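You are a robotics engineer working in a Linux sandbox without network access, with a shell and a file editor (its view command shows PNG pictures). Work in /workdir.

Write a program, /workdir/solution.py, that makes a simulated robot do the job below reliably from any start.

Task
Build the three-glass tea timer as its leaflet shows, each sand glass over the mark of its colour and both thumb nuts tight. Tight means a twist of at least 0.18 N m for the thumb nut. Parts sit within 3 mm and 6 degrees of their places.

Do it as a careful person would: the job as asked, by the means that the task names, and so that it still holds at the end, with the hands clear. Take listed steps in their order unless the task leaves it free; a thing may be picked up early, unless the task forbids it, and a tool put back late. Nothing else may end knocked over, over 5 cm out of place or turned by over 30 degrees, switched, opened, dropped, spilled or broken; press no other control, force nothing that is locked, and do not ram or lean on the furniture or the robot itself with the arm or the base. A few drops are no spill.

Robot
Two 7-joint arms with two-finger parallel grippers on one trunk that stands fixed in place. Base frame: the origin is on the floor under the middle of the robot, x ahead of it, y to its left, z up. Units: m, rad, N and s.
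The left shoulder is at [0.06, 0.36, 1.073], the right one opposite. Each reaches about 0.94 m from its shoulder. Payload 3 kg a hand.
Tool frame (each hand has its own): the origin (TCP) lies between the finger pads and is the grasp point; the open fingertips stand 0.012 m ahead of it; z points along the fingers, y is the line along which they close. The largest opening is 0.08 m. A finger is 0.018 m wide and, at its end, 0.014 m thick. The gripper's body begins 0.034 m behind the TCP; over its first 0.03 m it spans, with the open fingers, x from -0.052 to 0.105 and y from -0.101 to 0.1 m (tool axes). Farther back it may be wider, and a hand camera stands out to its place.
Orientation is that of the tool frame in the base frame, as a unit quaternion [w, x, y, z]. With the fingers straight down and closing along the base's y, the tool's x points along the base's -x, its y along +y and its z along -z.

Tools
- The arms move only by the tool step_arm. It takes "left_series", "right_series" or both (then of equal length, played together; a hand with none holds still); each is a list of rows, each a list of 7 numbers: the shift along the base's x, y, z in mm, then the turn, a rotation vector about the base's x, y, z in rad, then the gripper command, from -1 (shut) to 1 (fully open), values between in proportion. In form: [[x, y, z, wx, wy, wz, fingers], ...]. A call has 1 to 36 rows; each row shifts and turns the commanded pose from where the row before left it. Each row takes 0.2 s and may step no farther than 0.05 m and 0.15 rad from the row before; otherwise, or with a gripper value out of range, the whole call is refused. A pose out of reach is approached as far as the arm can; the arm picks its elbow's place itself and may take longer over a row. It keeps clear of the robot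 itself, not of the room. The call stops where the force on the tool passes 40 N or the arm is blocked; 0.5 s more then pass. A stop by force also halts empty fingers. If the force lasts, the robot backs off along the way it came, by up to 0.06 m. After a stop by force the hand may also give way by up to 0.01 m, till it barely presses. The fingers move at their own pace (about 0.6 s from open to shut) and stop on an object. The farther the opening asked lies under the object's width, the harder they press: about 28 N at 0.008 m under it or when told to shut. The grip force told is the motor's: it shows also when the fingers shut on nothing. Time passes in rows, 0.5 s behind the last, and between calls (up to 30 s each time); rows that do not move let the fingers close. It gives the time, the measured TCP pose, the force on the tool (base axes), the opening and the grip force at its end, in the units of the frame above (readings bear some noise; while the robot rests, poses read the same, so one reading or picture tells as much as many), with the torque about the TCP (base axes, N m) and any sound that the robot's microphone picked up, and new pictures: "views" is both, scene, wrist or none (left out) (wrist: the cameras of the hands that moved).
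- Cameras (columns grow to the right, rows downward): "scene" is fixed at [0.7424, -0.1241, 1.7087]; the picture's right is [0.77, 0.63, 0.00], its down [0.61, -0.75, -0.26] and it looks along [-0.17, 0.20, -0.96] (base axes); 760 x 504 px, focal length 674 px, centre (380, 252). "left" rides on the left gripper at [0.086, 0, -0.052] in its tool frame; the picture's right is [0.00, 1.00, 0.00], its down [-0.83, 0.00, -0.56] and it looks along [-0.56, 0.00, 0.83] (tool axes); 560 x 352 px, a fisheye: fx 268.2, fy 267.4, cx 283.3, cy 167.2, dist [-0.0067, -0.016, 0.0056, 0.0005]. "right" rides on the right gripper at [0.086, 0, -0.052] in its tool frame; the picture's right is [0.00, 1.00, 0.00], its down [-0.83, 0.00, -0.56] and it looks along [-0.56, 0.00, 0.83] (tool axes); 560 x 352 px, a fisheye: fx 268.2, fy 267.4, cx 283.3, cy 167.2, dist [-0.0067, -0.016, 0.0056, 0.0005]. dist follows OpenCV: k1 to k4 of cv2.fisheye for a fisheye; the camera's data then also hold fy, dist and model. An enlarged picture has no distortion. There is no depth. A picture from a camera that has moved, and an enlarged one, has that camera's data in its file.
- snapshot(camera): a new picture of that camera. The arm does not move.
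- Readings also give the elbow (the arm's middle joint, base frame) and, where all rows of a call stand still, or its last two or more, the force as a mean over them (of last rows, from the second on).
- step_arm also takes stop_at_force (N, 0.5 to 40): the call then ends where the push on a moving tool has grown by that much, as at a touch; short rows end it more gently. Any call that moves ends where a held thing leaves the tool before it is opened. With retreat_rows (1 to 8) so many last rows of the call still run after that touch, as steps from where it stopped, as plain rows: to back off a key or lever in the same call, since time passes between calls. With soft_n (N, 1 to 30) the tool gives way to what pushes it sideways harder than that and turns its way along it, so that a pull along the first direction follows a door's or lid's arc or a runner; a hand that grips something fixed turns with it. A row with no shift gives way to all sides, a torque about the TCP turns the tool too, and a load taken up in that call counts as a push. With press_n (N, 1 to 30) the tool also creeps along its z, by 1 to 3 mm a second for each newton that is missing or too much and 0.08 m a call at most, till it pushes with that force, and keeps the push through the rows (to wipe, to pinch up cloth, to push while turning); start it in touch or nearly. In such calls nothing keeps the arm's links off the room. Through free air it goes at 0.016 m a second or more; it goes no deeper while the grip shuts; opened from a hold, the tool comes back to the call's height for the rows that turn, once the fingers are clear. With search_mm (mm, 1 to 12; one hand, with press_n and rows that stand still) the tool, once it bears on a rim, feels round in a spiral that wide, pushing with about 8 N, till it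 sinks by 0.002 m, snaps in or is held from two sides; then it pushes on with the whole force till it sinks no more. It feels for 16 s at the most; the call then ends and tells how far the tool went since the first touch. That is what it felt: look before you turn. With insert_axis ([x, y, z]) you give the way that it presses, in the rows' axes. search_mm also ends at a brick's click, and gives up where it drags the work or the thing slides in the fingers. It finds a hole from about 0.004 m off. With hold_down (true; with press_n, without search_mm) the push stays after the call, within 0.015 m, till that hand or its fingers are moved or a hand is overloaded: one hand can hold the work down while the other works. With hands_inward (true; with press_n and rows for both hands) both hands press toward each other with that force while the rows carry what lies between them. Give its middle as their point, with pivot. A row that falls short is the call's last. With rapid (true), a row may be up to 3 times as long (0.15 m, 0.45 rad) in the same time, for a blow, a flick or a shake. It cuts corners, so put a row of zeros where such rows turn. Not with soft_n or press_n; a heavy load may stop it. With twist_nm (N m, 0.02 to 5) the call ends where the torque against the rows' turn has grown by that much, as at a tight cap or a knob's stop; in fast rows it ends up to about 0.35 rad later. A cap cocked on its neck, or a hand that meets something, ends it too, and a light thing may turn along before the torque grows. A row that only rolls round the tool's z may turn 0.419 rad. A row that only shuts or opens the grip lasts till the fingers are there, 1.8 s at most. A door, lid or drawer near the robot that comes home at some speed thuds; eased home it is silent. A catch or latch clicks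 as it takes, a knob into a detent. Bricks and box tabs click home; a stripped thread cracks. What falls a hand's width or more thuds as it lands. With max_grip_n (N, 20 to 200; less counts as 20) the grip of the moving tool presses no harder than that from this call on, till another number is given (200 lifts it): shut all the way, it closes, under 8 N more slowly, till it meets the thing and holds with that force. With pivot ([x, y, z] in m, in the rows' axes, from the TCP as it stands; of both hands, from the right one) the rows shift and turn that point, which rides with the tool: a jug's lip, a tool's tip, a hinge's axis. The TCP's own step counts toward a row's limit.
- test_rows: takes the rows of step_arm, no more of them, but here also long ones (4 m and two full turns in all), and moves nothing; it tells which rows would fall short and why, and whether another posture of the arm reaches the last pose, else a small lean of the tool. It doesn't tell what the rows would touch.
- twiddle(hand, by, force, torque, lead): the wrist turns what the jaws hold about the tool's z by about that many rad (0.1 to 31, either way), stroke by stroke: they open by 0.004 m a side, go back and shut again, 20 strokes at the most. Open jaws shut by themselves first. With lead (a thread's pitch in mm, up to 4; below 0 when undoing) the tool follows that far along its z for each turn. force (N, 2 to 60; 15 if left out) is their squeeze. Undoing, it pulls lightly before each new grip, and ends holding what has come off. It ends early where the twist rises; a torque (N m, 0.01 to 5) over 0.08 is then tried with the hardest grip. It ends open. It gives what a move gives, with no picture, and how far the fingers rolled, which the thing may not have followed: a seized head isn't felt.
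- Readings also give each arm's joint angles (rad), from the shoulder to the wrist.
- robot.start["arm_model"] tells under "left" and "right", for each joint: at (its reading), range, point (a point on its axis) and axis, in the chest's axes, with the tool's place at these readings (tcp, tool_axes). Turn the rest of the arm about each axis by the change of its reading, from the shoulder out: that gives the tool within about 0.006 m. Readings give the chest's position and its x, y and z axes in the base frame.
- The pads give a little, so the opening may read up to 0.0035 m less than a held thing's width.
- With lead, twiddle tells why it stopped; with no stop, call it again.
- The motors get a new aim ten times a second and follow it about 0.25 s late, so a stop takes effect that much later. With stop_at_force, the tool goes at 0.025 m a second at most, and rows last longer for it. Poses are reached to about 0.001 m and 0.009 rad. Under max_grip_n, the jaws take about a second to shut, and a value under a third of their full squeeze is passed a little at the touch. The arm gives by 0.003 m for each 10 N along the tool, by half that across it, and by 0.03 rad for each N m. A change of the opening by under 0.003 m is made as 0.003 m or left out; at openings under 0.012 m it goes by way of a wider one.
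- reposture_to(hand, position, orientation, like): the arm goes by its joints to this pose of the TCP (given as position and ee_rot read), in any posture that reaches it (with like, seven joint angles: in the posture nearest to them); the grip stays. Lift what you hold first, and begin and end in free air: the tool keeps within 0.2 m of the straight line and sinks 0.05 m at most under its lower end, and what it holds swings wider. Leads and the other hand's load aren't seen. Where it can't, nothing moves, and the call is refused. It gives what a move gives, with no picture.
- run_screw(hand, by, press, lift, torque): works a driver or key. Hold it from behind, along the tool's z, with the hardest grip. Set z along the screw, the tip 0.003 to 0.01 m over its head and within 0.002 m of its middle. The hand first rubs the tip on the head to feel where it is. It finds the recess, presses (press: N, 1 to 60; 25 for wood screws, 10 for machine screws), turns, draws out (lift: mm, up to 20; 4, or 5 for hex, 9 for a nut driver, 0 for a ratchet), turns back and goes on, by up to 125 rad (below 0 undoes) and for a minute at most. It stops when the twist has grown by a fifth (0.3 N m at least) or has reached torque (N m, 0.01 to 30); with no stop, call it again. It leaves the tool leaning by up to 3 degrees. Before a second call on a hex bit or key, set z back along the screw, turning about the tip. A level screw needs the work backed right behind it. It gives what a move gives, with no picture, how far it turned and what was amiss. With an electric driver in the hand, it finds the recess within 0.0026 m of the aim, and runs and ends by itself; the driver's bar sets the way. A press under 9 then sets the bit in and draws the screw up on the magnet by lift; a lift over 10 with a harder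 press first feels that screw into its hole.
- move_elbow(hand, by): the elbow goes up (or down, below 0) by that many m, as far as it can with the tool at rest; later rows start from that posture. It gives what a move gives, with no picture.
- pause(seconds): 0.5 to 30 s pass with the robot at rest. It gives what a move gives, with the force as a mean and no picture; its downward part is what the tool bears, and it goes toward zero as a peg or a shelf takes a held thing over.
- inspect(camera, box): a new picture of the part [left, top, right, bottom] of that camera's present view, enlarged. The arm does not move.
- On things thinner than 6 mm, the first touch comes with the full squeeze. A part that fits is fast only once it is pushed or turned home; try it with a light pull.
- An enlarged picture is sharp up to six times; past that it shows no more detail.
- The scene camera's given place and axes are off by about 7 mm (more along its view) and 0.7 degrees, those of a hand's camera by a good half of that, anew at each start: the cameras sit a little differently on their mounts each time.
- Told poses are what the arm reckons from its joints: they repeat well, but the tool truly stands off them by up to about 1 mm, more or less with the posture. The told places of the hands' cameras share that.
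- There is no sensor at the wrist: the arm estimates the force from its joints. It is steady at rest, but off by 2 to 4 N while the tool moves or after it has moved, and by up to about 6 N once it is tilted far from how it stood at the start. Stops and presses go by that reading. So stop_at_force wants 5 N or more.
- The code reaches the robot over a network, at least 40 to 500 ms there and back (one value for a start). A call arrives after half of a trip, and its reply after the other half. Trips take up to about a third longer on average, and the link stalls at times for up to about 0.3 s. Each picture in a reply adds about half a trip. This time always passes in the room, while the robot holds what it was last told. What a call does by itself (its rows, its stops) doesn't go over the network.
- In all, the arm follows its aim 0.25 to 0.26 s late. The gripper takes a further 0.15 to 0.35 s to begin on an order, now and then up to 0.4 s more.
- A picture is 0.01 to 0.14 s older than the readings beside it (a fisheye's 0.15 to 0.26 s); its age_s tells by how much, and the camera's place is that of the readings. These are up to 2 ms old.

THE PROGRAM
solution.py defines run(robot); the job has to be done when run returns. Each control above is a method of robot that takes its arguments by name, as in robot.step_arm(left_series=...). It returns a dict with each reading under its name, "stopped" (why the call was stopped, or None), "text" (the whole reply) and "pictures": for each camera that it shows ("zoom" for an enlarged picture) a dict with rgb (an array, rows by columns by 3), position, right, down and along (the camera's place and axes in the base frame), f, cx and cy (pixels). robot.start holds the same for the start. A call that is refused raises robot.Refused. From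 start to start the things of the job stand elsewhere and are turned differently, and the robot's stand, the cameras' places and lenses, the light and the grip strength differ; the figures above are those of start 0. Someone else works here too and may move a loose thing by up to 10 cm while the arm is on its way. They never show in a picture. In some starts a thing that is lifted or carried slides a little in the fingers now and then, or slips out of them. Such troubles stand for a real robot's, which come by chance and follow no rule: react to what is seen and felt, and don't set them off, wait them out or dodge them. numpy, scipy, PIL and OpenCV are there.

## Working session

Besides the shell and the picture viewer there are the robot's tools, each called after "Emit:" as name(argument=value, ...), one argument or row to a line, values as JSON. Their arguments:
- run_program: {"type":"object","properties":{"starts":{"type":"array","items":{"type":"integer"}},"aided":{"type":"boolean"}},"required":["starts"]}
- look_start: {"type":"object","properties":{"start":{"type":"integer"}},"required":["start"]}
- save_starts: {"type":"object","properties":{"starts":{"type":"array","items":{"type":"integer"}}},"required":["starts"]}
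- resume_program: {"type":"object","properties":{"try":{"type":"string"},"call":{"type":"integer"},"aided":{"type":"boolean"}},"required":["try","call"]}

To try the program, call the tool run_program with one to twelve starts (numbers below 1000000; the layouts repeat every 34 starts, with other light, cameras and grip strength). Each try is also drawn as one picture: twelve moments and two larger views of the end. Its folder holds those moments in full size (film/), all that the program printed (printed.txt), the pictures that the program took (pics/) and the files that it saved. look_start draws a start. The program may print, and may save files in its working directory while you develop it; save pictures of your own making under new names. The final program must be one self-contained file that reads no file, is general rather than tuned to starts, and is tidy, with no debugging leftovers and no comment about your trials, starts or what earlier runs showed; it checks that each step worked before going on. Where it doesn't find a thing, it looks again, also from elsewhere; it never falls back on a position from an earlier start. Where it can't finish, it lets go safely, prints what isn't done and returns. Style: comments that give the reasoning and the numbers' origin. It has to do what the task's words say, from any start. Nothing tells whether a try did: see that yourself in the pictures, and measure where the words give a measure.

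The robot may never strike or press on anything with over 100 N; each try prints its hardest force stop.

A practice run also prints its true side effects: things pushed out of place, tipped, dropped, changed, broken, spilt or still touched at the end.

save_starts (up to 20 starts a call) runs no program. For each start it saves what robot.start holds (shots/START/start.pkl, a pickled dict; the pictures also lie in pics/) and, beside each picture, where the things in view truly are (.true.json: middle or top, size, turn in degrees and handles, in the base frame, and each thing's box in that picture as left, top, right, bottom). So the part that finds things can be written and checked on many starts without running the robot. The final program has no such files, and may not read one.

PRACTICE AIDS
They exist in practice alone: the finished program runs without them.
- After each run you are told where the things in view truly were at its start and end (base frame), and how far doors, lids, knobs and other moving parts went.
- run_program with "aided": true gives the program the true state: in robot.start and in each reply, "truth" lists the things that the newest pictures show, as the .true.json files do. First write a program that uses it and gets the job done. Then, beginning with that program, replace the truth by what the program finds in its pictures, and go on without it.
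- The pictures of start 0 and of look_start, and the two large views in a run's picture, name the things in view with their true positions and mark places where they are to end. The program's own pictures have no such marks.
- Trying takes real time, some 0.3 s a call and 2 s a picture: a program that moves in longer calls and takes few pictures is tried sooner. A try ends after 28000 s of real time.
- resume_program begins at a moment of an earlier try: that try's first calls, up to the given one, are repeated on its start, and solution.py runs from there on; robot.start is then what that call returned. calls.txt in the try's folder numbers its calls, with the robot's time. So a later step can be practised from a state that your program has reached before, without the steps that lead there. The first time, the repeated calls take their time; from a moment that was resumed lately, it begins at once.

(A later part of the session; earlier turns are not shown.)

```bash
cd /workdir && cat dev/c_parts.py dev/d_bench.py dev/e_see.py
```

```text
# ---------------------------------------------------------------------------- the parts
def ring(radius, z, x=0.0, count=40):
    a = np.linspace(0, 2 * np.pi, count, endpoint=False)
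    return np.c_[x + radius * np.cos(a), radius * np.sin(a), np.full(count, z)]


def cylinder(radius, low, high, chamfer, x=0.0):
    return np.vstack([ring(radius - chamfer, low, x), ring(radius, low + chamfer, x),
                      ring(radius, high - chamfer, x), ring(radius - chamfer, high, x)])


def block(low, high, chamfer=0.0):
    corners = np.array(list(itertools.product(*zip(low, high))), float)
    inward = np.sign(corners.mean(axis=0) - corners) * chamfer
    return np.vstack([corners + inward * keep for keep in 1 - np.eye(3)])


def slab(size, chamfer):
    return block((-size[0] / 2, -size[1] / 2, 0), (size[0] / 2, size[1] / 2, size[2]), chamfer)


class Solid:
    """A convex piece of a part. Its outline in a picture is the hull of its corners. Its
    stuff tells which colour lies inside that outline. A flat one, such as a hole's rim, hides nothing."""

    def __init__(self, corners, stuff):
        self.corners, self.stuff = corners, stuff
        self.middle = corners.mean(axis=0)
        self.radius = np.linalg.norm(corners - self.middle, axis=1).max()
        self.size = np.sort(np.ptp(corners, axis=0))[1]
        flat = np.ptp(corners, axis=0).min() == 0
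        self.planes = None if flat else np.unique(ConvexHull(corners).equations.round(7), axis=0)

    def surface(self):
        """Points on the solid, some 6 mm apart (more on large ones), with its corners among them."""
        step = max(0.006, self.size / 30)
        points = [self.corners]
        for a, b, c in self.corners[ConvexHull(self.corners).simplices] if self.planes is not None else ():
            count = int(np.linalg.norm([b - a, c - a, c - b], axis=1).max() / step) + 2
            shares = np.array([(i, j) for i in range(count + 1) for j in range(count + 1 - i)]) / count
            points.append(a + shares @ [b - a, c - a])
        points = np.vstack(points)
        return points[np.unique((points / step).round(), axis=0, return_index=True)[1]]

    def outside(self, points):
        """About how far the points lie outside the solid (own axes), below zero inside."""
        return (points @ self.planes[:, :3].T + self.planes[:, 3]).max(axis=-1)

    def hides(self, eye, points):
        """Which of the points lie behind or inside the solid, seen from the eye (own axes)."""
        hidden = np.linalg.norm(np.cross(unit(points - eye), self.middle - eye), axis=1) < self.radius + 0.001
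        if not hidden.any():
            return hidden
        normals, offsets = self.planes[:, :3], self.planes[:, 3]
        outside = normals @ eye + offsets - 0.0005      # grown a little: edges right beside it are unsafe too
        rate = (points[hidden] - eye) @ normals.T
        share = -outside / np.where(np.abs(rate) < 1e-12, 1e-12, rate)
        enters = np.where(rate < 0, share, 0.0).max(axis=1)
        leaves = np.where(rate >= 0, share, 1.0).min(axis=1)
        hidden[hidden] = enters < np.minimum(leaves, 1.0)
        return hidden


@functools.lru_cache(maxsize=None)
def solids_of(kind, colour=""):
    if kind == "base":
        solids = [Solid(slab(BASE_SIZE, WOOD_CHAMFER), "walnut")]
        solids += [Solid(ring(POCKET_R, BASE_SIZE[2], k * POCKET_X), "hole") for k in (-1, 0, 1)]
        for x in (-ROD_X, ROD_X):
            solids += [Solid(cylinder(ROD_R, BASE_SIZE[2], ROD_TOP - THREAD_LENGTH, 0.0, x), "mirror"),
                       Solid(cylinder(ROD_R, ROD_TOP - THREAD_LENGTH, ROD_TOP, 0.0008, x), "steel")]
        return solids
    if kind == "bar":
        return [Solid(slab(BAR_SIZE, WOOD_CHAMFER), "walnut")] + [
            Solid(ring(radius, BAR_SIZE[2] - 0.001, x), "hole") for x, radius in BAR_HOLES]
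    if kind == "pillar":
        return [Solid(cylinder(PILLAR_R, 0.0, PILLAR_H, 0.0006), "brass"),
                Solid(ring(BORE_R, PILLAR_H), "hole")]
    if kind == "glass":
        return [Solid(cylinder(GLASS_R, 0.0, GLASS_CAPS[0], 0.001), colour),
                Solid(cylinder(GLASS_R - 0.001, GLASS_CAPS[0], GLASS_CAPS[1], 0.0), "mirror"),
                Solid(cylinder(GLASS_R, GLASS_CAPS[1], GLASS_SHOULDER, 0.0014), colour),
                Solid(cylinder(NUB_R, GLASS_SHOULDER, GLASS_H, 0.0012), colour)]
    if kind == "nut":
        return [Solid(cylinder(NUT_R, NUT_COLLAR, NUT_H, 0.0006), "brass")]
    if kind == "leaflet":
        width, back, height = LEAFLET
        return [Solid(np.array([(x, y, z) for x in (-width / 2, width / 2) for y, z in ((0, 0), (back, height), (back, height - 0.004))]), "paper")]
    if kind.endswith("holder"):
        pegs = [Solid(cylinder(ROD_R, 0.0, PEG_TOP, 0.0, x), "mirror") for x in (-PEG_X, PEG_X) if kind == "pillar holder"]
        return [Solid(slab(HOLDER_SIZE[kind.split()[0]], 0.0), "mirror"), *pegs]
    if kind == "pads":
        strips = [(-PAD_HALF, PAD_HALF, "black"), (PAD_HALF, CARRIER_HALF, "grey"), (-CARRIER_HALF, -PAD_HALF, "grey")]
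        return [Solid(np.array([(FINGER_WIDTH / 2, y, z) for y in (a, b) for z in PAD_ENDS]), stuff) for a, b, stuff in strips]
    return [Solid(block((0, 0, 0), (FINGER_WIDTH, FINGER_DEPTH, 0.05)), "mirror")]


@dataclass(eq=False)
class Part:
    kind: str
    p: np.ndarray                   # the middle of its underside
    R: np.ndarray = field(default_factory=lambda: np.eye(3))
    colour: str = ""

    @property
    def name(self):
        return f"{self.colour} {self.kind}".strip()

    @property
    def yaw(self):
        return heading(self.R[:, 0])

    @property
    def lean(self):
        return np.degrees(np.arccos(np.clip(self.R[2, 2], -1, 1)))

    @property
    def solids(self):
        return solids_of(self.kind, self.colour)

    def point(self, x=0.0, y=0.0, z=0.0):
        return self.p + self.R @ [x, y, z]

    def seen_from(self, p, R):
        """The part in the axes of a frame."""
        return replace(self, p=(self.p - p) @ R, R=R.T @ self.R)

    def carried_by(self, p, R):
        """A part that is given in the axes of a frame, in the room's."""
        return replace(self, p=p + R @ self.p, R=R @ self.R)

    def corners(self):
        return self.p + np.vstack([solid.corners for solid in self.solids]) @ self.R.T

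    def surface(self):
        return self.p + np.vstack([solid.surface for solid in self.solids]) @ self.R.T

    def runs_into(self, other):
        points = (self.surface() - other.p) @ other.R
        gaps = np.min([solid.outside(points) for solid in other.solids if solid.planes is not None], axis=0)
        return np.mean(gaps < 0.001) > 0.1

    def hides(self, eye, points, but=None):
        hidden = np.zeros(len(points), bool)
        for solid in self.solids:
            if solid is not but and solid.planes is not None:
                hidden |= solid.hides((eye - self.p) @ self.R, (points - self.p) @ self.R)
        return hidden


# ---------------------------------------------------------------------------- the bench
@dataclass(frozen=True)
class Handling:
    """How one kind of part is held and fitted."""
    width: float        # between the pads
    opening: float      # 8 to 12 mm a side to spare, yet slim enough to pass its neighbours
    tip: float          # how far above its underside the fingertips come
    look: float         # from how far above the grasp it is measured; it is lifted as far
    entry: float = 0.0  # how far above the base's underside it first meets its seat,
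    rest: float = 0.0   # and where it ends


BAR_TOP = BASE_SIZE[2] + PILLAR_H + BAR_SIZE[2]
HANDLING = {
    "base": Handling(2 * ROD_R, 0.030, 0.110, 0.05),        # by a rod, just above a fitted pillar
    "pillar": Handling(2 * PILLAR_R, 0.035, 0.070, 0.05, ROD_TOP, BASE_SIZE[2]),
    "glass": Handling(2 * GLASS_R, 0.040, 0.079, 0.05, BASE_SIZE[2], POCKET_FLOOR),      # by its upper cap
    "bar": Handling(BAR_SIZE[1], 0.058, -0.005, 0.09, ROD_TOP, BAR_TOP - BAR_SIZE[2]),
    "nut": Handling(2 * NUT_R, 0.042, 0.0035, 0.05, ROD_TOP, BAR_TOP)}
HOVER = ROD_TOP + 0.015     # a held part's underside waits here; a slide in the fingers is less than that
CELL = 0.003
# The part of the room that the arms can get at, as a grid of x and y.
GRID = np.stack(np.meshgrid(0.2 + CELL * np.arange(300), -0.6 + CELL * np.arange(400), indexing="ij"), axis=-1)


@dataclass(frozen=True)
class Seat:
    """A part's place in the timer: x counts along the base, from its middle."""
    kind: str
    x: float
    colour: str = ""

    @property
    def name(self):
        return f"{self.colour} {self.kind}".strip()


def as_balls(points, radius=0.0):
    return np.c_[points, np.full(len(points), radius)]


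@dataclass(frozen=True, eq=False)
class Bench:
    """What is known to be on the table."""
    table: float                # its height
    on_table: np.ndarray        # its cells of the grid
    base: Part
    marks: tuple = ()           # their colours along the base, once read
    filled: tuple = ()          # seats
    loose: tuple = ()
    fixtures: tuple = ()        # holders and leaflets
    clutter: np.ndarray = field(default_factory=lambda: np.zeros((0, 3)))       # points on all else

    def empty_seats(self):
        """In the leaflet's order."""
        glasses = [Seat("glass", k * POCKET_X, colour) for k, colour in zip((-1, 0, 1), self.marks or COLOURS)]
        seats = [Seat("pillar", -ROD_X), Seat("pillar", ROD_X), *glasses, Seat("bar", 0.0), Seat("nut", -ROD_X), Seat("nut", ROD_X)]
        return [seat for seat in seats if seat not in self.filled]

    def next_seats(self):
        empty = self.empty_seats()
        return [seat for seat in empty if seat.name == empty[0].name]

    def on(self, seat, height=None):
        """The part as it sits in the seat, or at that height over it."""
        height = HANDLING[seat.kind].rest if height is None else height
        return Part(seat.kind, self.base.point(seat.x, 0, height), self.base.R, seat.colour)

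    def timer(self):
        return [self.base] + [self.on(seat) for seat in self.filled] if self.base else []

    @property
    def things(self):
        return [*self.timer, *self.loose, *self.fixtures]

    def without(self, part):
        if part.kind == "base":
            return replace(self, base=None)
        return replace(self, loose=tuple(other for other in self.loose if other is not part))

    def plus(self, part, seat=None):
        if part.kind == "base":
            return replace(self, base=part)
        return replace(self, filled=(*self.filled, seat)) if seat else replace(self, loose=(*self.loose, part))

    def balls(self):
        """All that a hand could touch, grown by how far off the survey may have it."""
        return np.vstack([as_balls(self.clutter, 0.01), *(as_balls(part.surface(), 0.005 if part.kind == "leaflet" else 0.002) for part in self.things)])

    def room(self):
        """For each cell of the grid, how far off the nearest thing or the table's rim is."""
        free = self.on_table.copy()
        cells = np.clip(((self.balls[:, :2] - GRID[0, 0]) / CELL).round().astype(int), 0, np.subtract(free.shape, 1))
        free[cells[:, 0], cells[:, 1]] = 0
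        return CELL * cv2.distanceTransform(free, cv2.DIST_L2, 5)

    def room_at(self, points):
        return sample(self.room, (points[..., 1::-1] - GRID[0, 0, ::-1]) / CELL)


# ---------------------------------------------------------------------------- pictures
def ramp(value, low, high):
    return np.clip((value - low) / (high - low), 0, 1)


class View:
    """A hand camera's picture. Projections take in the hand's present calibration."""

    def __init__(self, arm, picture):
        self.arm, self.picture = arm, picture
        self.rgb = picture["rgb"].astype(np.float32)
        self.told_eye = np.array(picture["position"], float)
        axes = np.array([picture["right"], picture["down"], picture["along"]], float)
        self.told_axes = Rotation.from_matrix(axes).as_matrix()
        # The tool's pose follows from the camera's, which is told with more digits.
        self.tool_R = self.told_axes.T @ CAMERA_AXES
        self.tool_p = self.told_eye - self.tool_R @ CAMERA_AT
        self.opening = arm["width"]
        self.maps = {}

    @property
    def eye(self):
        return self.told_eye + self.arm.camera_error[:3] @ self.told_axes

    @property
    def axes(self):
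        return Rotation.from_rotvec(self.arm.camera_error[3:]).as_matrix().T @ self.told_axes

    def pixels(self, points):
        return lens_pixels(self.picture, (points - self.eye) @ self.axes.T)

    def shows(self, pixels, border=2):
        rows, columns = self.rgb.shape[:2]
        u, v = pixels[..., 0], pixels[..., 1]
        return (u > border) & (u < columns - 1 - border) & (v > border) & (v < rows - 1 - border)

    def fingers(self):
        """Both fingers as things that hide others."""
        half = self.opening / 2
        return [Part("finger", self.tool_p + self.tool_R @ [-FINGER_WIDTH / 2, y, FINGERTIP - 0.05], self.tool_R)
                for y in (half, -half - FINGER_DEPTH)]

    def pads(self):
        return Part("pads", self.tool_p, self.tool_R)

    def at(self, points, stuff):
        """The likeness at the points, and which are in sight: inside the lens's circle (58
        degrees) and ahead of the hand, which fills the picture beyond the fingertips."""
        rays = (points - self.eye) @ self.axes.T
        pixels = lens_pixels(self.picture, rays)
        seen = self.shows(pixels) & (rays[..., 2] > 0.53 * np.linalg.norm(rays, axis=-1)) & (rays[..., 1] < 0.26 * rays[..., 2])
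        return sample(self.likeness(stuff), pixels), seen

    def likeness(self, stuff):
        """How much each pixel looks like the stuff, 0 to 1. Colours are taken as log ratios
        to the table's, which takes out the light and the camera's colour cast."""
        if stuff not in self.maps:
            log = np.log((cv2.GaussianBlur(self.rgb, (0, 0), 0.8) + 6) / (self.arm.table_colour + 6))
            self.maps[stuff] = LIKENESS[stuff](
                bright=log[..., :2].mean(axis=2), blue=log[..., 2] - log[..., :2].mean(axis=2),
                green=log[..., 1] - log[..., 0]).astype(np.float32)
        return self.maps[stuff]


def look(arm, points=None, margin=0.012):
    """A new picture from the resting hand: all of it, or enlarged about the points."""
    arm.call("pause", seconds=0.5)      # the arm lags its aim by 0.25 s, and the picture by as much again
    if points is None:
        view = View(arm, arm.call("snapshot", camera=arm.name)["pictures"][arm.name])
    else:
        rays = ((points - arm.position) @ arm.orientation - CAMERA_AT) @ CAMERA_AXES.T - arm.camera_error[:3]
        pixels = lens_pixels(arm.lens, rays)
        border = (arm.lens["f"] * margin / np.linalg.norm(rays, axis=1))[:, None]
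        size = np.array(arm.lens["rgb"].shape[1::-1])
        low, high = np.clip([(pixels - border).min(axis=0), (pixels + border).max(axis=0)], 0, size)
        half = np.maximum((high - low) / 2, 47)      # the picture is sharp up to six times
        middle = np.clip((low + high) / 2, half, size - half)
        box = [int(v) for v in (*(middle - half), *(middle + half))]
        view = View(arm, arm.call("inspect", camera=arm.name, box=box)["pictures"]["zoom"])
    arm.reading_error += view.tool_p - arm.position
    return view


LIKENESS = {
    "table": lambda bright, blue, green: ramp(-np.hypot(blue, 2 * green), -0.3, -0.15) * ramp(bright, -0.9, -0.5),
    "walnut": lambda bright, blue, green: (ramp(0.4 * blue - green - 0.15 * bright, 0.04, 0.3)
                                           * ramp(-np.abs(blue + 0.05), -0.42, -0.25) * ramp(green, -0.5, -0.35)),
    "paper": lambda bright, blue, green: ramp(bright, -0.45, -0.15) * ramp(blue, 0.14, 0.26),
    "brass": lambda bright, blue, green: ramp(-blue, 0.08, 0.55) * ramp(-np.abs(green), -0.5, -0.3),
    "yellow": lambda bright, blue, green: ramp(-blue, 0.15, 0.8) * ramp(-np.abs(green + 0.05), -0.3, -0.15),
    "red": lambda bright, blue, green: ramp(-green, 0.27, 0.65),
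    "green": lambda bright, blue, green: ramp(green, 0.25, 0.6),
    "steel": lambda bright, blue, green: ramp(blue, 0.05, 0.5),
    "black": lambda bright, blue, green: ramp(-bright, -0.2, 1.0) * ramp(blue, 0.03, 0.18),
    "grey": lambda bright, blue, green: ramp(bright, -0.9, -0.2) * ramp(blue, 0.03, 0.18),
    "hole": lambda bright, blue, green: ramp(-bright, 0.0, 2.5),
}


def lens_pixels(lens, rays):
    """Pixels of rays given in camera axes, for a pinhole or an OpenCV fisheye."""
    across = np.maximum(np.hypot(rays[..., 0], rays[..., 1]), 1e-9)
    if lens.get("model") == "fisheye":
        angle = np.arctan2(across, rays[..., 2])
        radius = angle * np.polyval([*lens["dist"][::-1], 1.0], np.minimum(angle, 1.3) ** 2)
    else:
        radius = across / np.maximum(rays[..., 2], 1e-6)
    focal = np.array([lens["f"], lens.get("fy", lens["f"])])
    # The told centre counts from the picture's corner, array indices from a pixel's middle.
    return rays[..., :2] * (radius / across)[..., None] * focal + [lens["cx"] - 0.5, lens["cy"] - 0.5]


def sample(image, pixels):
    flat = np.clip(pixels, -5, 5000).reshape(-1, 2).astype(np.float32)
    padded = np.resize(flat, (-(-len(flat) // 1024), 1024, 2))      # remap takes only so long a side
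    values = cv2.remap(image, padded, None, cv2.INTER_LINEAR, borderMode=cv2.BORDER_REPLICATE)
    return values.reshape(-1, *image.shape[2:])[:len(flat)].reshape(pixels.shape[:-1] + image.shape[2:])


# ---------------------------------------------------------------------------- edge fitting
@dataclass
class Outline:
    """Points along the edges that one solid should show in one view."""
    view: View
    solid: Solid
    points: np.ndarray
    normals: np.ndarray     # outward, in the picture


OUTLINE_STEP = 4.0      # pixels between outline points


def outlines(view, part, others=()):
    eye, axes, found = view.eye, view.axes, []
    for solid in part.solids:
        corners = part.p + solid.corners @ part.R.T
        rays = (corners - eye) @ axes.T
        if solid.stuff == "mirror" or rays[:, 2].min() < 0.005:
            continue
        flat = rays[:, :2] / rays[:, 2:]
        order = cv2.convexHull(flat.astype(np.float32), returnPoints=False)[:, 0]
        order = np.r_[order, order[0]]
        run = np.r_[0, np.cumsum(np.linalg.norm(np.diff(flat[order], axis=0), axis=1))]
        at = np.arange(0, run[-1], OUTLINE_STEP / view.picture["f"])
        side = np.searchsorted(run, at, side="right") - 1
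        a, b = corners[order[side]], corners[order[side + 1]]
        points = a + (b - a) * ((at - run[side]) / (run[side + 1] - run[side]))[:, None]
        pixels = view.pixels(points)
        along = unit(view.pixels(points + 1e-4 * unit(b - a)) - pixels)
        keep = view.shows(pixels, 5) & ~part.hides(eye, points, but=solid if solid.planes is not None else part.solids[0])
        for other in [*others, *view.fingers()] if part.kind != "pads" else ():
            keep &= ~other.hides(eye, points)
        if keep.any():
            found.append(Outline(view, solid, points[keep], along[keep, ::-1] * [1, -1]))
    return found


def pixel_gradient(view, points, normals):
    """How far an edge moves along its normal, in pixels, for a shift of its point."""
    pixels = view.pixels(points)
    return np.stack([((view.pixels(points + 1e-4 * axis) - pixels) * normals).sum(axis=1) / 1e-4
                     for axis in np.eye(3)], axis=1)


def find_edges(outline, reach):
    """For each outline point: how far out along the normal the picture's edge lies, in
    pixels, and how sure that is (0 to 1)."""
    view, normals = outline.view, outline.normals
    offsets = np.arange(-int(reach) - 3, int(reach) + 4)
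    line = view.pixels(outline.points)[:, None] + offsets[:, None] * normals[:, None]
    band = line[None] + np.array([-1.5, 0, 1.5])[:, None, None, None] * (normals[:, None, ::-1] * [1, -1])
    colour = sample(view.rgb, band).mean(axis=0)
    like = sample(view.likeness(outline.solid.stuff), band).mean(axis=0)
    step = np.linalg.norm(colour[:, 2:] - colour[:, :-2], axis=2) / (colour.mean(axis=(1, 2)) + 20)[:, None]
    # An edge of the part has its stuff on the inner side only.
    fall = like[:, :-6] - like[:, 6:]
    peaks = (step[:, 2:-2] >= step[:, 1:-3]) & (step[:, 2:-2] > step[:, 3:-1])
    merit = peaks * ramp(fall, 0.02, 0.3) * ramp(step[:, 2:-2], 0.02, 0.3)
    best = np.argmax(merit * np.exp(-0.5 * (offsets[3:-3] / (0.8 * reach)) ** 2), axis=1)
    rows = np.arange(len(best))
    before, at, after = (step[rows, best + 1 + k] for k in range(3))
    between = np.clip(0.5 * (before - after) / np.minimum(before - 2 * at + after, -1e-6), -0.5, 0.5)
    return offsets[3:-3][best] + between, merit[rows, best]


@dataclass
class Edges:
    """Found edges as linear equations: direction . shift of the point = offset."""
    points: np.ndarray
    directions: np.ndarray
    offsets: np.ndarray
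    weights: np.ndarray
    lengths: np.ndarray     # how much outline each point stands for
    sharp: np.ndarray       # whether a clear edge lies right on it

    @classmethod
    def of(cls, outline, reach):
        gradient = pixel_gradient(outline.view, outline.points, outline.normals)
        scale = np.linalg.norm(gradient, axis=1)
        offsets, merit = find_edges(outline, max(reach * np.median(scale), 2.0))
        lengths = OUTLINE_STEP / scale
        # An edge is good to 0.2 mm or 0.4 px, and errors hang together over some 5 mm.
        weights = merit * np.minimum(lengths / 0.005, 1) / (0.0002 ** 2 + (0.4 / scale) ** 2)
        sharp = (merit > 0.08) & (np.abs(offsets) < np.hypot(0.0007 * scale, 0.8))
        return cls(outline.points, gradient / scale[:, None], offsets / scale, weights, lengths, sharp)

    def rates(self, pivot, frame):
        """How the offsets answer to shifts along and turns about the frame's axes."""
        return np.c_[self.directions @ frame, np.cross(self.points - pivot, self.directions) @ frame]


def robust_step(rates, edges, so_far, spread, reach):
    """Least squares step with a prior about the start; edges that don't agree lose their say."""
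    rates = np.vstack(rates) * spread
    offsets, weights = (np.concatenate([getattr(e, name) for e in edges]) for name in ("offsets", "weights"))
    step = np.zeros(len(spread))
    for scale in reach * np.array([1.0, 0.5, 0.3, 0.3]):
        w = weights / (1 + ((offsets - rates @ step) / scale) ** 2) ** 2
        step = np.linalg.solve(rates.T @ (rates * w[:, None]) + np.eye(len(spread)),
                               rates.T @ (w * offsets) - so_far / np.maximum(spread, 1e-9))
    return step * spread


def moved(parts, change, pivot, frame):
    """The parts after a shift and a turn about the pivot, both given in the frame's axes."""
    turn = Rotation.from_rotvec(frame @ change[3:]).as_matrix()
    return [replace(part, p=pivot + turn @ (part.p - pivot) + frame @ change[:3], R=turn @ part.R) for part in parts]


def all_outlines(views, parts, others):
    return [outline for view in views for part in parts
            for outline in outlines(view, part, [*others, *(q for q in parts if q is not part)])]


def search(views, parts, spread, others, pivot, frame):
    """Of many changes drawn from the spread, the one that has the most of each stuff just inside
    its outline and the least just outside. Each round draws closer about the best so far."""
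    best, draws = np.zeros(6), np.random.default_rng(0).standard_normal((5, 400, 6))
    draws[:, 0] = 0
    for narrowing, draw in zip((1.0, 0.8, 0.45, 0.25, 0.12), draws):
        changes = draw * spread * narrowing
        turns = Rotation.from_rotvec(changes[:, 3:] @ frame.T).as_matrix()
        centre, tolerance = pivot + frame @ best[:3], max(0.6 * narrowing * spread[:3].max(), 0.0007)
        score, count = np.zeros(len(changes)), 1
        for outline in all_outlines(views, moved(parts, best, pivot, frame), others):
            points, normals, view = outline.points[::3], outline.normals[::3], outline.view
            pixels = view.pixels(centre + (points - centre) @ turns.transpose(0, 2, 1) + (changes[:, :3] @ frame.T)[:, None])
            gap = max(min(tolerance, outline.solid.size / 4) * view.picture["f"] / np.linalg.norm(points[0] - view.eye), 1.5)
            like = view.likeness(outline.solid.stuff)
            across = normals * gap * np.resize([1.0, 0.3, 0.6], (len(points), 1))       # mixed, so the score has a peak
            score += np.maximum(sample(like, pixels - across) - sample(like, pixels + across), 0).sum(axis=1)
            count += len(points)
        unlikely = (((best + changes) / np.maximum(spread, 1e-9)) ** 2).sum(axis=1)
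        best = best + changes[np.argmax(score / count - 0.004 * unlikely)]
    return best


def sharpness(edges):
    """The share of the expected outline that the pictures bear out."""
    return sum(e.lengths @ e.sharp for e in edges) / (sum(e.lengths.sum() for e in edges) + 0.004)


def fit(views, parts, spread, others=(), pivot=None, frame=np.eye(3)):
    """Move the parts as one body till their outlines lie on the pictures' edges. The spread
    (mm, then degrees, in the frame's axes) says how far off they may be. Gives the moved
    parts and the share of their outline that was found."""
    spread = np.r_[np.multiply(spread[:3], 0.001), np.radians(spread[3:])]
    pivot = parts[0].p if pivot is None else pivot
    change, edges = search(views, parts, spread, others, pivot, frame), []
    for reach in (0.003, 0.0015, 0.001, 0.001):
        edges = [Edges.of(outline, reach) for outline in all_outlines(views, moved(parts, change, pivot, frame), others)]
        if edges:
            rates = [e.rates(pivot + frame @ change[:3], frame) for e in edges]
            change = change + robust_step(rates, edges, change, spread, reach)
    return moved(parts, change, pivot, frame), sharpness(edges)


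def calibrate(arm, views, base):
    """Find how the camera truly sits on the hand, from pictures of the shut pads and of the base
    from several sides. Gives the base and the share of the outlines that was found."""
    arm.camera_error = np.zeros(6)
    first = views[0]
    [pads], _ = fit([first], [first.pads()], (5, 5, 5, 0, 0, 0))
    arm.camera_error[:3] = first.told_axes @ (first.tool_p - pads.p)
    [base], _ = fit(views, [base], (8, 8, 8, 0, 0, 4))
    # The base's place and yaw, then the mount: told to be off by about 4 mm and 0.4 degrees.
    spread = np.r_[0.01, 0.01, 0.01, 0, 0, 0.1, [0.005] * 3, [0.008] * 3]
    edges = []
    for reach in (0.004, 0.003, 0.002, 0.001, 0.001):
        edges, rates = [], []
        for view in views:
            for part, moves in ((base, 1), (view.pads(), 0)):
                for outline in outlines(view, part):
                    edges.append(Edges.of(outline, reach))
                    rates.append(np.c_[moves * edges[-1].rates(base.p, np.eye(3)),
                                       -edges[-1].rates(view.eye, view.told_axes.T)])
        step = robust_step(rates, edges, np.r_[np.zeros(6), arm.camera_error], spread, reach)
        [base] = moved([base], step[:6], base.p, np.eye(3))
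        arm.camera_error = arm.camera_error + step[6:]
    return base, sharpness(edges)
```

```bash
cd /workdir && cat dev/f_find.py dev/g_plan.py
```

```text
# ---------------------------------------------------------------------------- the survey
# Shares of a part's outline that whole pictures bear out: 0.4 and more for the part, 0.3 at most for anything else.
FOUND, SURELY_FOUND = 0.32, 0.45
CLUTTER_HEIGHT = 0.125      # other things count as being as tall as the syrup bottles
def grid_at(z, grid=GRID):
    return np.dstack([grid, np.full(grid.shape[:2], z)])


def blur(image, cells):
    return cv2.GaussianBlur(image.astype(np.float32), (0, 0), cells)


def table_colour(views):
    """The table is the large warm, bright area under the hands."""
    colours = np.vstack([view.rgb[::3, ::3].reshape(-1, 3) for view in views])
    red, green, blue = (colours + 6).T
    warm = (green > 1.15 * blue) & (red > 1.1 * green) & (green > np.median(green))
    return np.median(colours[warm], axis=0)


def table_height(views):
    """The level at which the table's rim and what lies on it fall together in all views."""
    levels, agreement = np.arange(0.55, 0.95, 0.008), []
    for z in levels:
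        points, details = grid_at(z, GRID[::2, ::2]), []
        for view in views:
            wood, seen = view.at(points, "table")
            details.append((blur(wood, 1) - blur(wood, 3)) * seen)
        agreement.append((np.sum(details, axis=0) ** 2 - np.sum(np.square(details), axis=0)).sum())
    return levels[np.argmax(agreement)]


def disc(radius):
    return cv2.getStructuringElement(cv2.MORPH_ELLIPSE, (2 * int(radius / CELL) + 1,) * 2)


def cells_around(radius):
    steps = CELL * np.arange(-int(radius / CELL) - 1, int(radius / CELL) + 2)
    return np.stack(np.meshgrid(steps, steps, indexing="ij"), axis=-1)


def mean_over(image, mask):
    return cv2.filter2D(image, -1, (mask / mask.sum()).astype(np.float32))


def placed(parts, x, y, yaw):
    """Parts that are given about the origin, turned and moved to a place on the table."""
    return moved(parts, np.r_[x, y, 0, 0, 0, np.radians(yaw)], np.zeros(3), np.eye(3))


class Survey:
    """Finds things in whole pictures from several places. Level slices through the room are
    filled with what the pictures show there; only at a thing's true height do they agree."""

    def __init__(self, views, table):
        self.views, self.table, self.slices = views, table, {}
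        wood = cv2.morphologyEx((self.slice("table", table) > 0.4).astype(np.uint8), cv2.MORPH_OPEN, disc(0.009))
        _, labels, stats, _ = cv2.connectedComponentsWithStats(wood)
        bare = np.pad(labels == 1 + np.argmax(stats[1:, cv2.CC_STAT_AREA]), 30).astype(np.uint8)
        # Gaps of up to 16 cm in the bare wood are things on the table, not its rim.
        self.on_table = cv2.morphologyEx(bare, cv2.MORPH_CLOSE, disc(0.08))[30:-30, 30:-30]

    def slice(self, stuff, z):
        key = stuff, round(z, 3)
        if key not in self.slices:
            like, seen = np.array([view.at(grid_at(z), stuff) for view in self.views]).transpose(1, 0, 2, 3)
            # The mean of roots counts a picture that dissents for more than one that agrees.
            self.slices[key] = np.float32((np.sqrt(like) * seen).sum(axis=0) / np.maximum(seen.sum(axis=0), 1.5)) ** 2
        return self.slices[key]

    def match(self, parts):
        """For each grid cell: how well the parts' slices are filled there, and not round them."""
        around = cells_around(max(np.abs(part.corners()[:, :2]).max() for part in parts) + 0.012)
        if parts[0].kind == "leaflet":      # only its foot is at one height: paper behind it, wood before it
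            along, back, _ = np.moveaxis(grid_at(0, around) @ parts[0].R, -1, 0)
            strip = (np.abs(along) < LEAFLET[0] / 2) & (np.abs(back) < 0.025)
            return (mean_over(self.slice("paper", self.table), strip & (back > 0))
                    * mean_over(self.slice("table", self.table), strip & (back < 0)))
        scores = []
        for part in parts:
            for solid in part.solids:
                if solid.stuff in ("walnut", "brass", *COLOURS) and solid.size > 0.012:
                    heights = part.p[2] + solid.corners @ part.R[2]
                    for z in np.arange(heights.max() - 0.004, heights.min(), -0.03):
                        outside = solid.outside((grid_at(z, around) - part.p) @ part.R)
                        layer = self.slice(solid.stuff, z)
                        scores.append(mean_over(layer, outside < 0.001) - mean_over(layer, np.abs(outside - 0.007) < 0.004))
        return np.mean(scores, axis=0)

    def find(self, model, yaws, known, judges=None, spread=(3, 3, 0, 0, 0, 3)):
        """The place where the model (parts about the origin, at their true heights) fits best,
        apart from the known parts, and the share of its outline that is borne out there."""
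        scores = np.array([self.match(placed(model, 0, 0, yaw)) for yaw in yaws])
        best, found = np.where(cv2.dilate(self.on_table, disc(0.04)), scores.max(axis=0), -1), []
        for other in known:
            if other.kind == model[0].kind == "leaflet":
                best[np.linalg.norm(GRID - other.p[:2], axis=2) < 0.25] = -1
        for _ in range(12):
            cell = np.unravel_index(np.argmax(best), best.shape)
            best[np.linalg.norm(GRID - GRID[cell], axis=2) < 0.022] = -1
            parts = placed(model, *GRID[cell], yaws[np.argmax(scores[:, cell[0], cell[1]])])
            if len(found) < 5 and not any(parts[0].runs_into(other) for other in known):
                found.append(fit(judges or self.views, parts, spread, known))
        return max(found, key=lambda result: result[1], default=(None, 0.0))

    def find_base(self, bench, **options):
        """The base with what is on it, or None. Its two ends look alike: it is taken to have turned least."""
        model = [part.seen_from(bench.base.p - up(self.table), bench.base.R) for part in bench.timer]
        timer, share = self.find(model, bench.base.yaw + np.arange(-90, 90, 6), (), **options)
        return timer[0] if share > FOUND else None

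    def find_loose(self, seat, known):
        """A part for the seat, on its holder or on the table, or None."""
        best, most = None, FOUND
        for lift in sorted({HOLDER_LIFT[seat.kind], 0.0}, reverse=True):
            if most < SURELY_FOUND:
                model = [Part(seat.kind, up(self.table + lift), colour=seat.colour)]
                parts, share = self.find(model, np.arange(0, 180, 6) if seat.kind == "bar" else (0,), known)
                if share > most:
                    best, most = parts[0], share
        return best

    def clutter(self, known):
        """Points over the cells where something else stands: far more pictures show it than bare wood."""
        standing = self.on_table > 0
        for height in (0.008, 0.025):
            points, votes = grid_at(self.table + height), 0
            for view in self.views:
                verdict = np.where(view.likeness("table") > 0.4, -1.5, 1).astype(np.float32)
                for part in known:
                    for solid in part.solids:
                        hull = cv2.convexHull(view.pixels(part.p + solid.surface @ part.R.T).round().astype(np.int32))
                        cv2.polylines(cv2.fillConvexPoly(verdict, hull, 0), [hull], True, 0, 5)
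                votes = votes + sample(verdict, view.pixels(points)) * view.at(points, "table")[1]
            standing &= votes > 1.2
        standing = cv2.morphologyEx(standing.astype(np.uint8), cv2.MORPH_OPEN, disc(0.006))[::4, ::4] > 0
        return np.vstack([grid_at(self.table + height, GRID[::4, ::4])[standing] for height in np.linspace(0.02, CLUTTER_HEIGHT, 5)])

    def inventory(self, bench):
        """The bench with everything but the timer found anew."""
        leaflets, loose = [], []
        while len(leaflets) < 2:
            parts, share = self.find([Part("leaflet", up(self.table))], np.arange(0, 360, 5), [*bench.timer, *leaflets], spread=(15, 15, 0, 0, 0, 3))
            if share < 0.28:        # wood and paper meet only along its foot, so less of it shows than of a part
                break
            leaflets += parts
        for seat in sorted(bench.empty_seats(), key=lambda seat: ("bar", "glass", "pillar", "nut").index(seat.kind)):      # plainest first
            loose += filter(None, [self.find_loose(seat, [*bench.timer, *leaflets, *loose])])
        holders = {part.kind: part for part in (*bench.fixtures, *holders_under(loose, self.table)) if part.kind != "leaflet"}
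        bench = replace(bench, on_table=self.on_table, loose=tuple(loose), fixtures=(*leaflets, *holders.values()))
        return replace(bench, clutter=self.clutter(bench.things))


def holders_under(parts, table):
    """The holders hardly show against the table, but a full set of parts tells where theirs is."""
    for kind, count in (("pillar", 2), ("glass", 3), ("bar", 1)):
        group = [part for part in parts if part.kind == kind and part.p[2] > table + HOLDER_LIFT[kind] / 2]
        if len(group) == count:
            middle = np.mean([part.p for part in group], axis=0)
            outermost = max(group, key=lambda part: flat_distance(part.p, middle))
            yield Part(f"{kind} holder", np.r_[middle[:2], table], turn_z(outermost.yaw if count == 1 else heading(outermost.p - middle)))


def marks_seen(view, base, side):
    """The colours of the marks on that long side of the base, in the order of the pockets, or nothing."""
    patch = np.array([(x, side * BASE_SIZE[1] / 2, BASE_SIZE[2] / 2 + z) for x in np.linspace(-0.008, 0.008, 5) for z in (-0.002, 0, 0.002)])
    points = base.p + (patch + np.outer((-1, 0, 1), [POCKET_X, 0, 0])[:, None]) @ base.R.T
    shown = {colour: np.prod(view.at(points, colour), axis=0).mean(axis=1) for colour in COLOURS}
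    best, second = sorted(itertools.permutations(COLOURS), key=lambda order: -sum(shown[c][k] for k, c in enumerate(order)))[:2]
    return best if sum(shown[best[k]][k] - shown[second[k]][k] for k in range(3)) > 0.5 else ()


# ---------------------------------------------------------------------------- planning
# Costs count risk: next to nothing for a roomy, upright grasp, about 2 at the limit of reach or room.
TILTS = (0, -12, 12, -20, 20, -28, 28, -33, -38, -44, -50)
OFFSETS = {"base": [(0, -ROD_X), (0, ROD_X)], "bar": [(x, 0) for x in (0, -0.025, 0.025, -0.05, 0.05)]}
CENTRED = (0, 0)
SET_DOWN_COST = {"nut": 1.5, "bar": 2.5, "glass": 4.0, "pillar": 5.0, "base": 2.5}      # slim things may topple
HOPELESS = 1000.0
STROKE = 270.0      # of the wrist's 300 degrees


def grasps(arm, part, tilt, offset, table):
    """The hand poses of that tilt which hold the part, offset from its middle along and across the hand's
    view. Round parts are taken from any side, the bar across, and the base by a rod, closing along its length."""
    tip = max(HANDLING[part.kind].tip, table + 0.002 - part.p[2])
    height = tip + FINGERTIP * np.cos(np.radians(tilt)) + FINGER_WIDTH / 2 * abs(np.sin(np.radians(tilt)))
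    yaws = arm.yaws_for(part.p, part.yaw + 90 * (part.kind == "base"), 180)
    if part.kind not in OFFSETS:
        yaws += arm.yaws_for(part.p, heading(part.p - arm.shoulder), 15)
    return [Pose(part.p + turn_z(yaw) @ [*offset, height], yaw, tilt) for yaw in yaws]


def stroke_start(arm, p):
    """The yaw from which the wrist has a whole stroke before it, clockwise."""
    return heading(p - arm.shoulder) + np.mean(arm.yaw_range) + STROKE / 2


@dataclass(frozen=True)
class Move:
    """One part carried by one hand, to a seat or to a free place on the table."""
    cost: float = HOPELESS
    arm: Arm = None
    offset: tuple = CENTRED
    part: Part = None
    pick: Pose = None
    target: Part = None
    place: Pose = None
    seat: Seat = None

    def done_on(self, bench):
        return bench.without(self.part).plus(self.target, self.seat)


def cost_of(moves):
    return sum(move.cost for move in moves)


class Planner:
    def __init__(self, arms):
        self.arms = arms
        self.active = None      # the arm that is over the table
        self.snags = []         # arms and poses that didn't work out

    def pose_cost(self, bench, arm, pose, opening, rise, enough=HOPELESS):
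        """The cost of working at the pose and going straight up from it."""
        stretch = arm.stretch(pose)
        if not LEAST_STRETCH < stretch < FULL_STRETCH:
            return HOPELESS
        stretch = max(stretch, arm.stretch(pose.shifted(up(rise))))
        cost = 2 * ramp(stretch, EASY_STRETCH, FULL_STRETCH) ** 2 if stretch < FULL_STRETCH else HOPELESS
        cost += abs(pose.yaw - heading(pose.p - arm.shoulder)) / 1500
        cost += 3 * sum(other is arm and flat_distance(snag.p, pose.p) < 0.02 and abs(wrap(snag.yaw - pose.yaw, 180)) < 35
                        for other, snag in self.snags)
        if cost >= enough:
            return HOPELESS
        gap = min(arm.clearance(pose, opening, bench.balls), arm.lowest_point(pose) - bench.table - 0.003)
        return cost + 4 * ramp(-gap, -0.007, 0) ** 2 + 0.15 * ramp(-gap, -0.03, -0.007) if gap > 0 else HOPELESS

    def best_grasp(self, bench, arm, part, tilt, offset, rise):
        """The cheapest pose that holds the part; the bench is without it."""
        best, opening = (HOPELESS, None), HANDLING[part.kind].opening
        own = heading(part.p - arm.shoulder)
        bench = replace(bench, fixtures=tuple(f for f in bench.fixtures if f.kind != "bar holder")) if part.kind == "bar" else bench
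        for pose in sorted(grasps(arm, part, tilt, offset, bench.table), key=lambda pose: abs(pose.yaw - own)):
            if abs(pose.yaw - own) / 1500 >= best[0]:
                break
            cost = self.pose_cost(bench, arm, pose, opening, rise, best[0])
            if cost < best[0] and arm.clearance(pose, opening, as_balls(part.surface())) > 0.004:
                best = cost, pose
        return best

    def screwing(self, bench, arm, nut):
        """Cost and first pose of whole strokes on the nut; the arm has to press too, so not at full stretch."""
        poses = grasps(arm, nut, 0, CENTRED, bench.table)
        if arm.stretch(poses[0]) > 0.70:
            return HOPELESS, None
        others = bench.without(bench.base)
        cost = max(self.pose_cost(others, arm, pose, HANDLING["nut"].opening, 0.03) for pose in poses[::2])
        return cost, replace(poses[0], yaw=stroke_start(arm, nut.p))

    def carry(self, bench, part, target, seat=None):
        """The cheapest way to take the part to the target. It stays upright, so the tilt stays too."""
        best, rest, look = Move(), bench.without(part), HANDLING[part.kind].look
        holder = next((arm for arm in self.arms if arm.load and part not in bench.things), None)
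        ways = [(holder.aim.tilt, holder, CENTRED)] if holder else itertools.product(TILTS, self.arms, OFFSETS.get(part.kind, [CENTRED]))
        for tilt, arm, offset in ways:
            # Leaning forward brings the camera down toward the table; leaning back lifts it.
            cost = (tilt != 0) * 0.3 + abs(tilt) / 50 + max(tilt - 20, 0) / 15 + 25 * abs(offset[0]) + 0.2 * (arm is not self.active)
            if cost >= best.cost or (seat and seat.kind == "nut" and abs(tilt) > 3):
                continue
            pick_cost, pick = (0.0, None) if holder else self.best_grasp(rest, arm, part, tilt, offset, look)
            if cost + pick_cost >= best.cost:
                continue
            if seat and seat.kind == "nut":
                place_cost, place = self.screwing(rest, arm, target)
            else:
                place_cost, place = self.best_grasp(rest, arm, target, tilt, offset, bench.table + HOVER - target.p[2] if seat else look)
            if cost + pick_cost + place_cost < best.cost:
                best = Move(cost + pick_cost + place_cost, arm, offset, part, pick, target, place, seat)
        return best

    def places(self, bench, part, count):
        """Free places for the part on the table: roomy, within easy reach of both arms, not far off."""
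        rest, long, grid = bench.without(part), part.kind in ("base", "bar"), grid_at(bench.table, GRID[::4, ::4])
        half_width, options = np.abs(part.solids[0].corners[:, 1]).max(), []
        for yaw in range(0, 180, 30) if long else (0,):
            points = grid[:, :, None] + np.outer((-ROD_X, 0, ROD_X) if long else (0,), turn_z(yaw)[:, 0])
            gap = rest.room_at(points).min(axis=2) - half_width
            far = np.max([np.linalg.norm((points - arm.shoulder)[..., :2], axis=3) for arm in self.arms], axis=(0, 3))
            score = np.minimum(gap, 0.06) - 0.4 * np.maximum(far - 0.74, 0) - 0.03 * np.linalg.norm((grid - part.p)[..., :2], axis=2)
            options += [(score[cell], yaw, grid[cell]) for cell in zip(*np.nonzero(gap > 0.015))]
        chosen = []
        for _, yaw, p in sorted(options, key=lambda option: -option[0]):
            if len(chosen) < count and all(flat_distance(p, other.p) + 0.001 * abs(wrap(yaw - other.yaw, 180)) > 0.05 for other in chosen):
                chosen.append(Part(part.kind, p, turn_z(yaw), part.colour))
        return chosen

    def route(self, bench, part, seat):
        """The moves that get the part into the seat: one, or two with a fresh grasp between them."""
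        best, extra = [self.carry(bench, part, bench.on(seat), seat)], SET_DOWN_COST[part.kind]
        for place in self.places(bench, part, 3) if cost_of(best) > extra + 1 else ():
            first = self.carry(bench, part, place)
            if first.cost + extra < cost_of(best):
                moves = [replace(first, cost=first.cost + extra), self.carry(first.done_on(bench), place, bench.on(seat), seat)]
                best = min(best, moves, key=cost_of)
        return best

    def step(self, bench, held=None):
        """The cheapest moves that fill the next seats, starting with the held part if there is one."""
        seats, best = bench.next_seats(), [Move(3 * HOPELESS)]
        for part, seat in itertools.product([held] if held else bench.loose, seats):
            if part.name == seat.name:
                moves = self.route(bench, part, seat)
                if len(seats) > 1 and cost_of(moves) < min(cost_of(best), HOPELESS):
                    moves += self.step(bench.without(part).plus(part, seat))
                best = min(best, moves, key=lambda moves: cost_of(moves) + HOPELESS * (moves[0].arm is None))
        return best

    def job_cost(self, bench, enough=HOPELESS):
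        cost = 0.0
        while bench.empty_seats() and cost < enough:
            moves = self.step(bench)
            cost += cost_of(moves)
            for move in moves if cost < enough else ():
                bench = move.done_on(bench)
        return cost

    def base_move(self, bench):
        """The move of the base that makes the rest of the job easiest, or None if it best stays."""
        best, least = None, self.job_cost(bench) - SET_DOWN_COST["base"]
        for place in self.places(bench, bench.base, 10):
            if least < 3:       # hardly any job costs less
                break
            move = self.carry(bench, bench.base, place)
            cost = move.cost + self.job_cost(move.done_on(bench), least - move.cost) if move.cost < least else HOPELESS
            if cost < min(least, HOPELESS / 2):
                best, least = move, cost
        return best

    def side_view(self, bench, side):
        """The arm and pose that look most squarely at one long side of the base, or None."""
        normal, face = side * bench.base.R[:, 1], bench.base.point(0, side * BASE_SIZE[1] / 2, BASE_SIZE[2] / 2)
        best, least = None, HOPELESS
        for arm, back, height, tilt in itertools.product(self.arms, (0.1, 0.06, 0.02), (0.16, 0.2, 0.25), (0, -30)):
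            for yaw in arm.yaws_for(face, heading(-normal), 45):
                pose = Pose(face + back * normal + up(height), yaw, tilt)
                ray = unit(face - pose.p - pose.R @ CAMERA_AT)
                ahead = CAMERA_AXES @ (ray @ pose.R)
                if ahead[2] > 0.85 and -0.45 < ahead[1] < 0.2:      # in the picture, and short of the fingers
                    cost = 4 * (1 + ray @ normal) + abs(tilt) / 100 + 0.5 * (arm is not self.active)
                    cost += self.pose_cost(bench, arm, pose, 0.04, 0.0, least - cost)
                    if cost < least:
                        best, least = (arm, pose), cost
        return best

    def way(self, bench, arm, goal):
        """Up, across and down, no higher than it takes for hand and load to clear everything by 2 cm."""
        things = cKDTree(bench.balls[:, :3])
        opening = max(arm["width"], 0.04 * (arm.fingers + 1))

        def clear(pose):
            load = pose.p + arm.load.surface()[::3] @ pose.R.T if arm.load else pose.p[None]
            return (arm.clearance(pose, opening, bench.balls) > 0.02 and things.query(load)[0].min() > 0.02
                    and load[:, 2].min() > bench.table + 0.02)

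        for z in goal.p[2] + np.arange(0, 0.4, 0.015):
            start = arm.aim.at_height(max(z, arm.aim.p[2]))
            across = [arm.within_reach(pose) for pose in (start, *start.steps_to(goal.at_height(z), 0.03, 7.5))]
            if all(clear(pose) for pose in across):
                break
        return [*across, goal]
```

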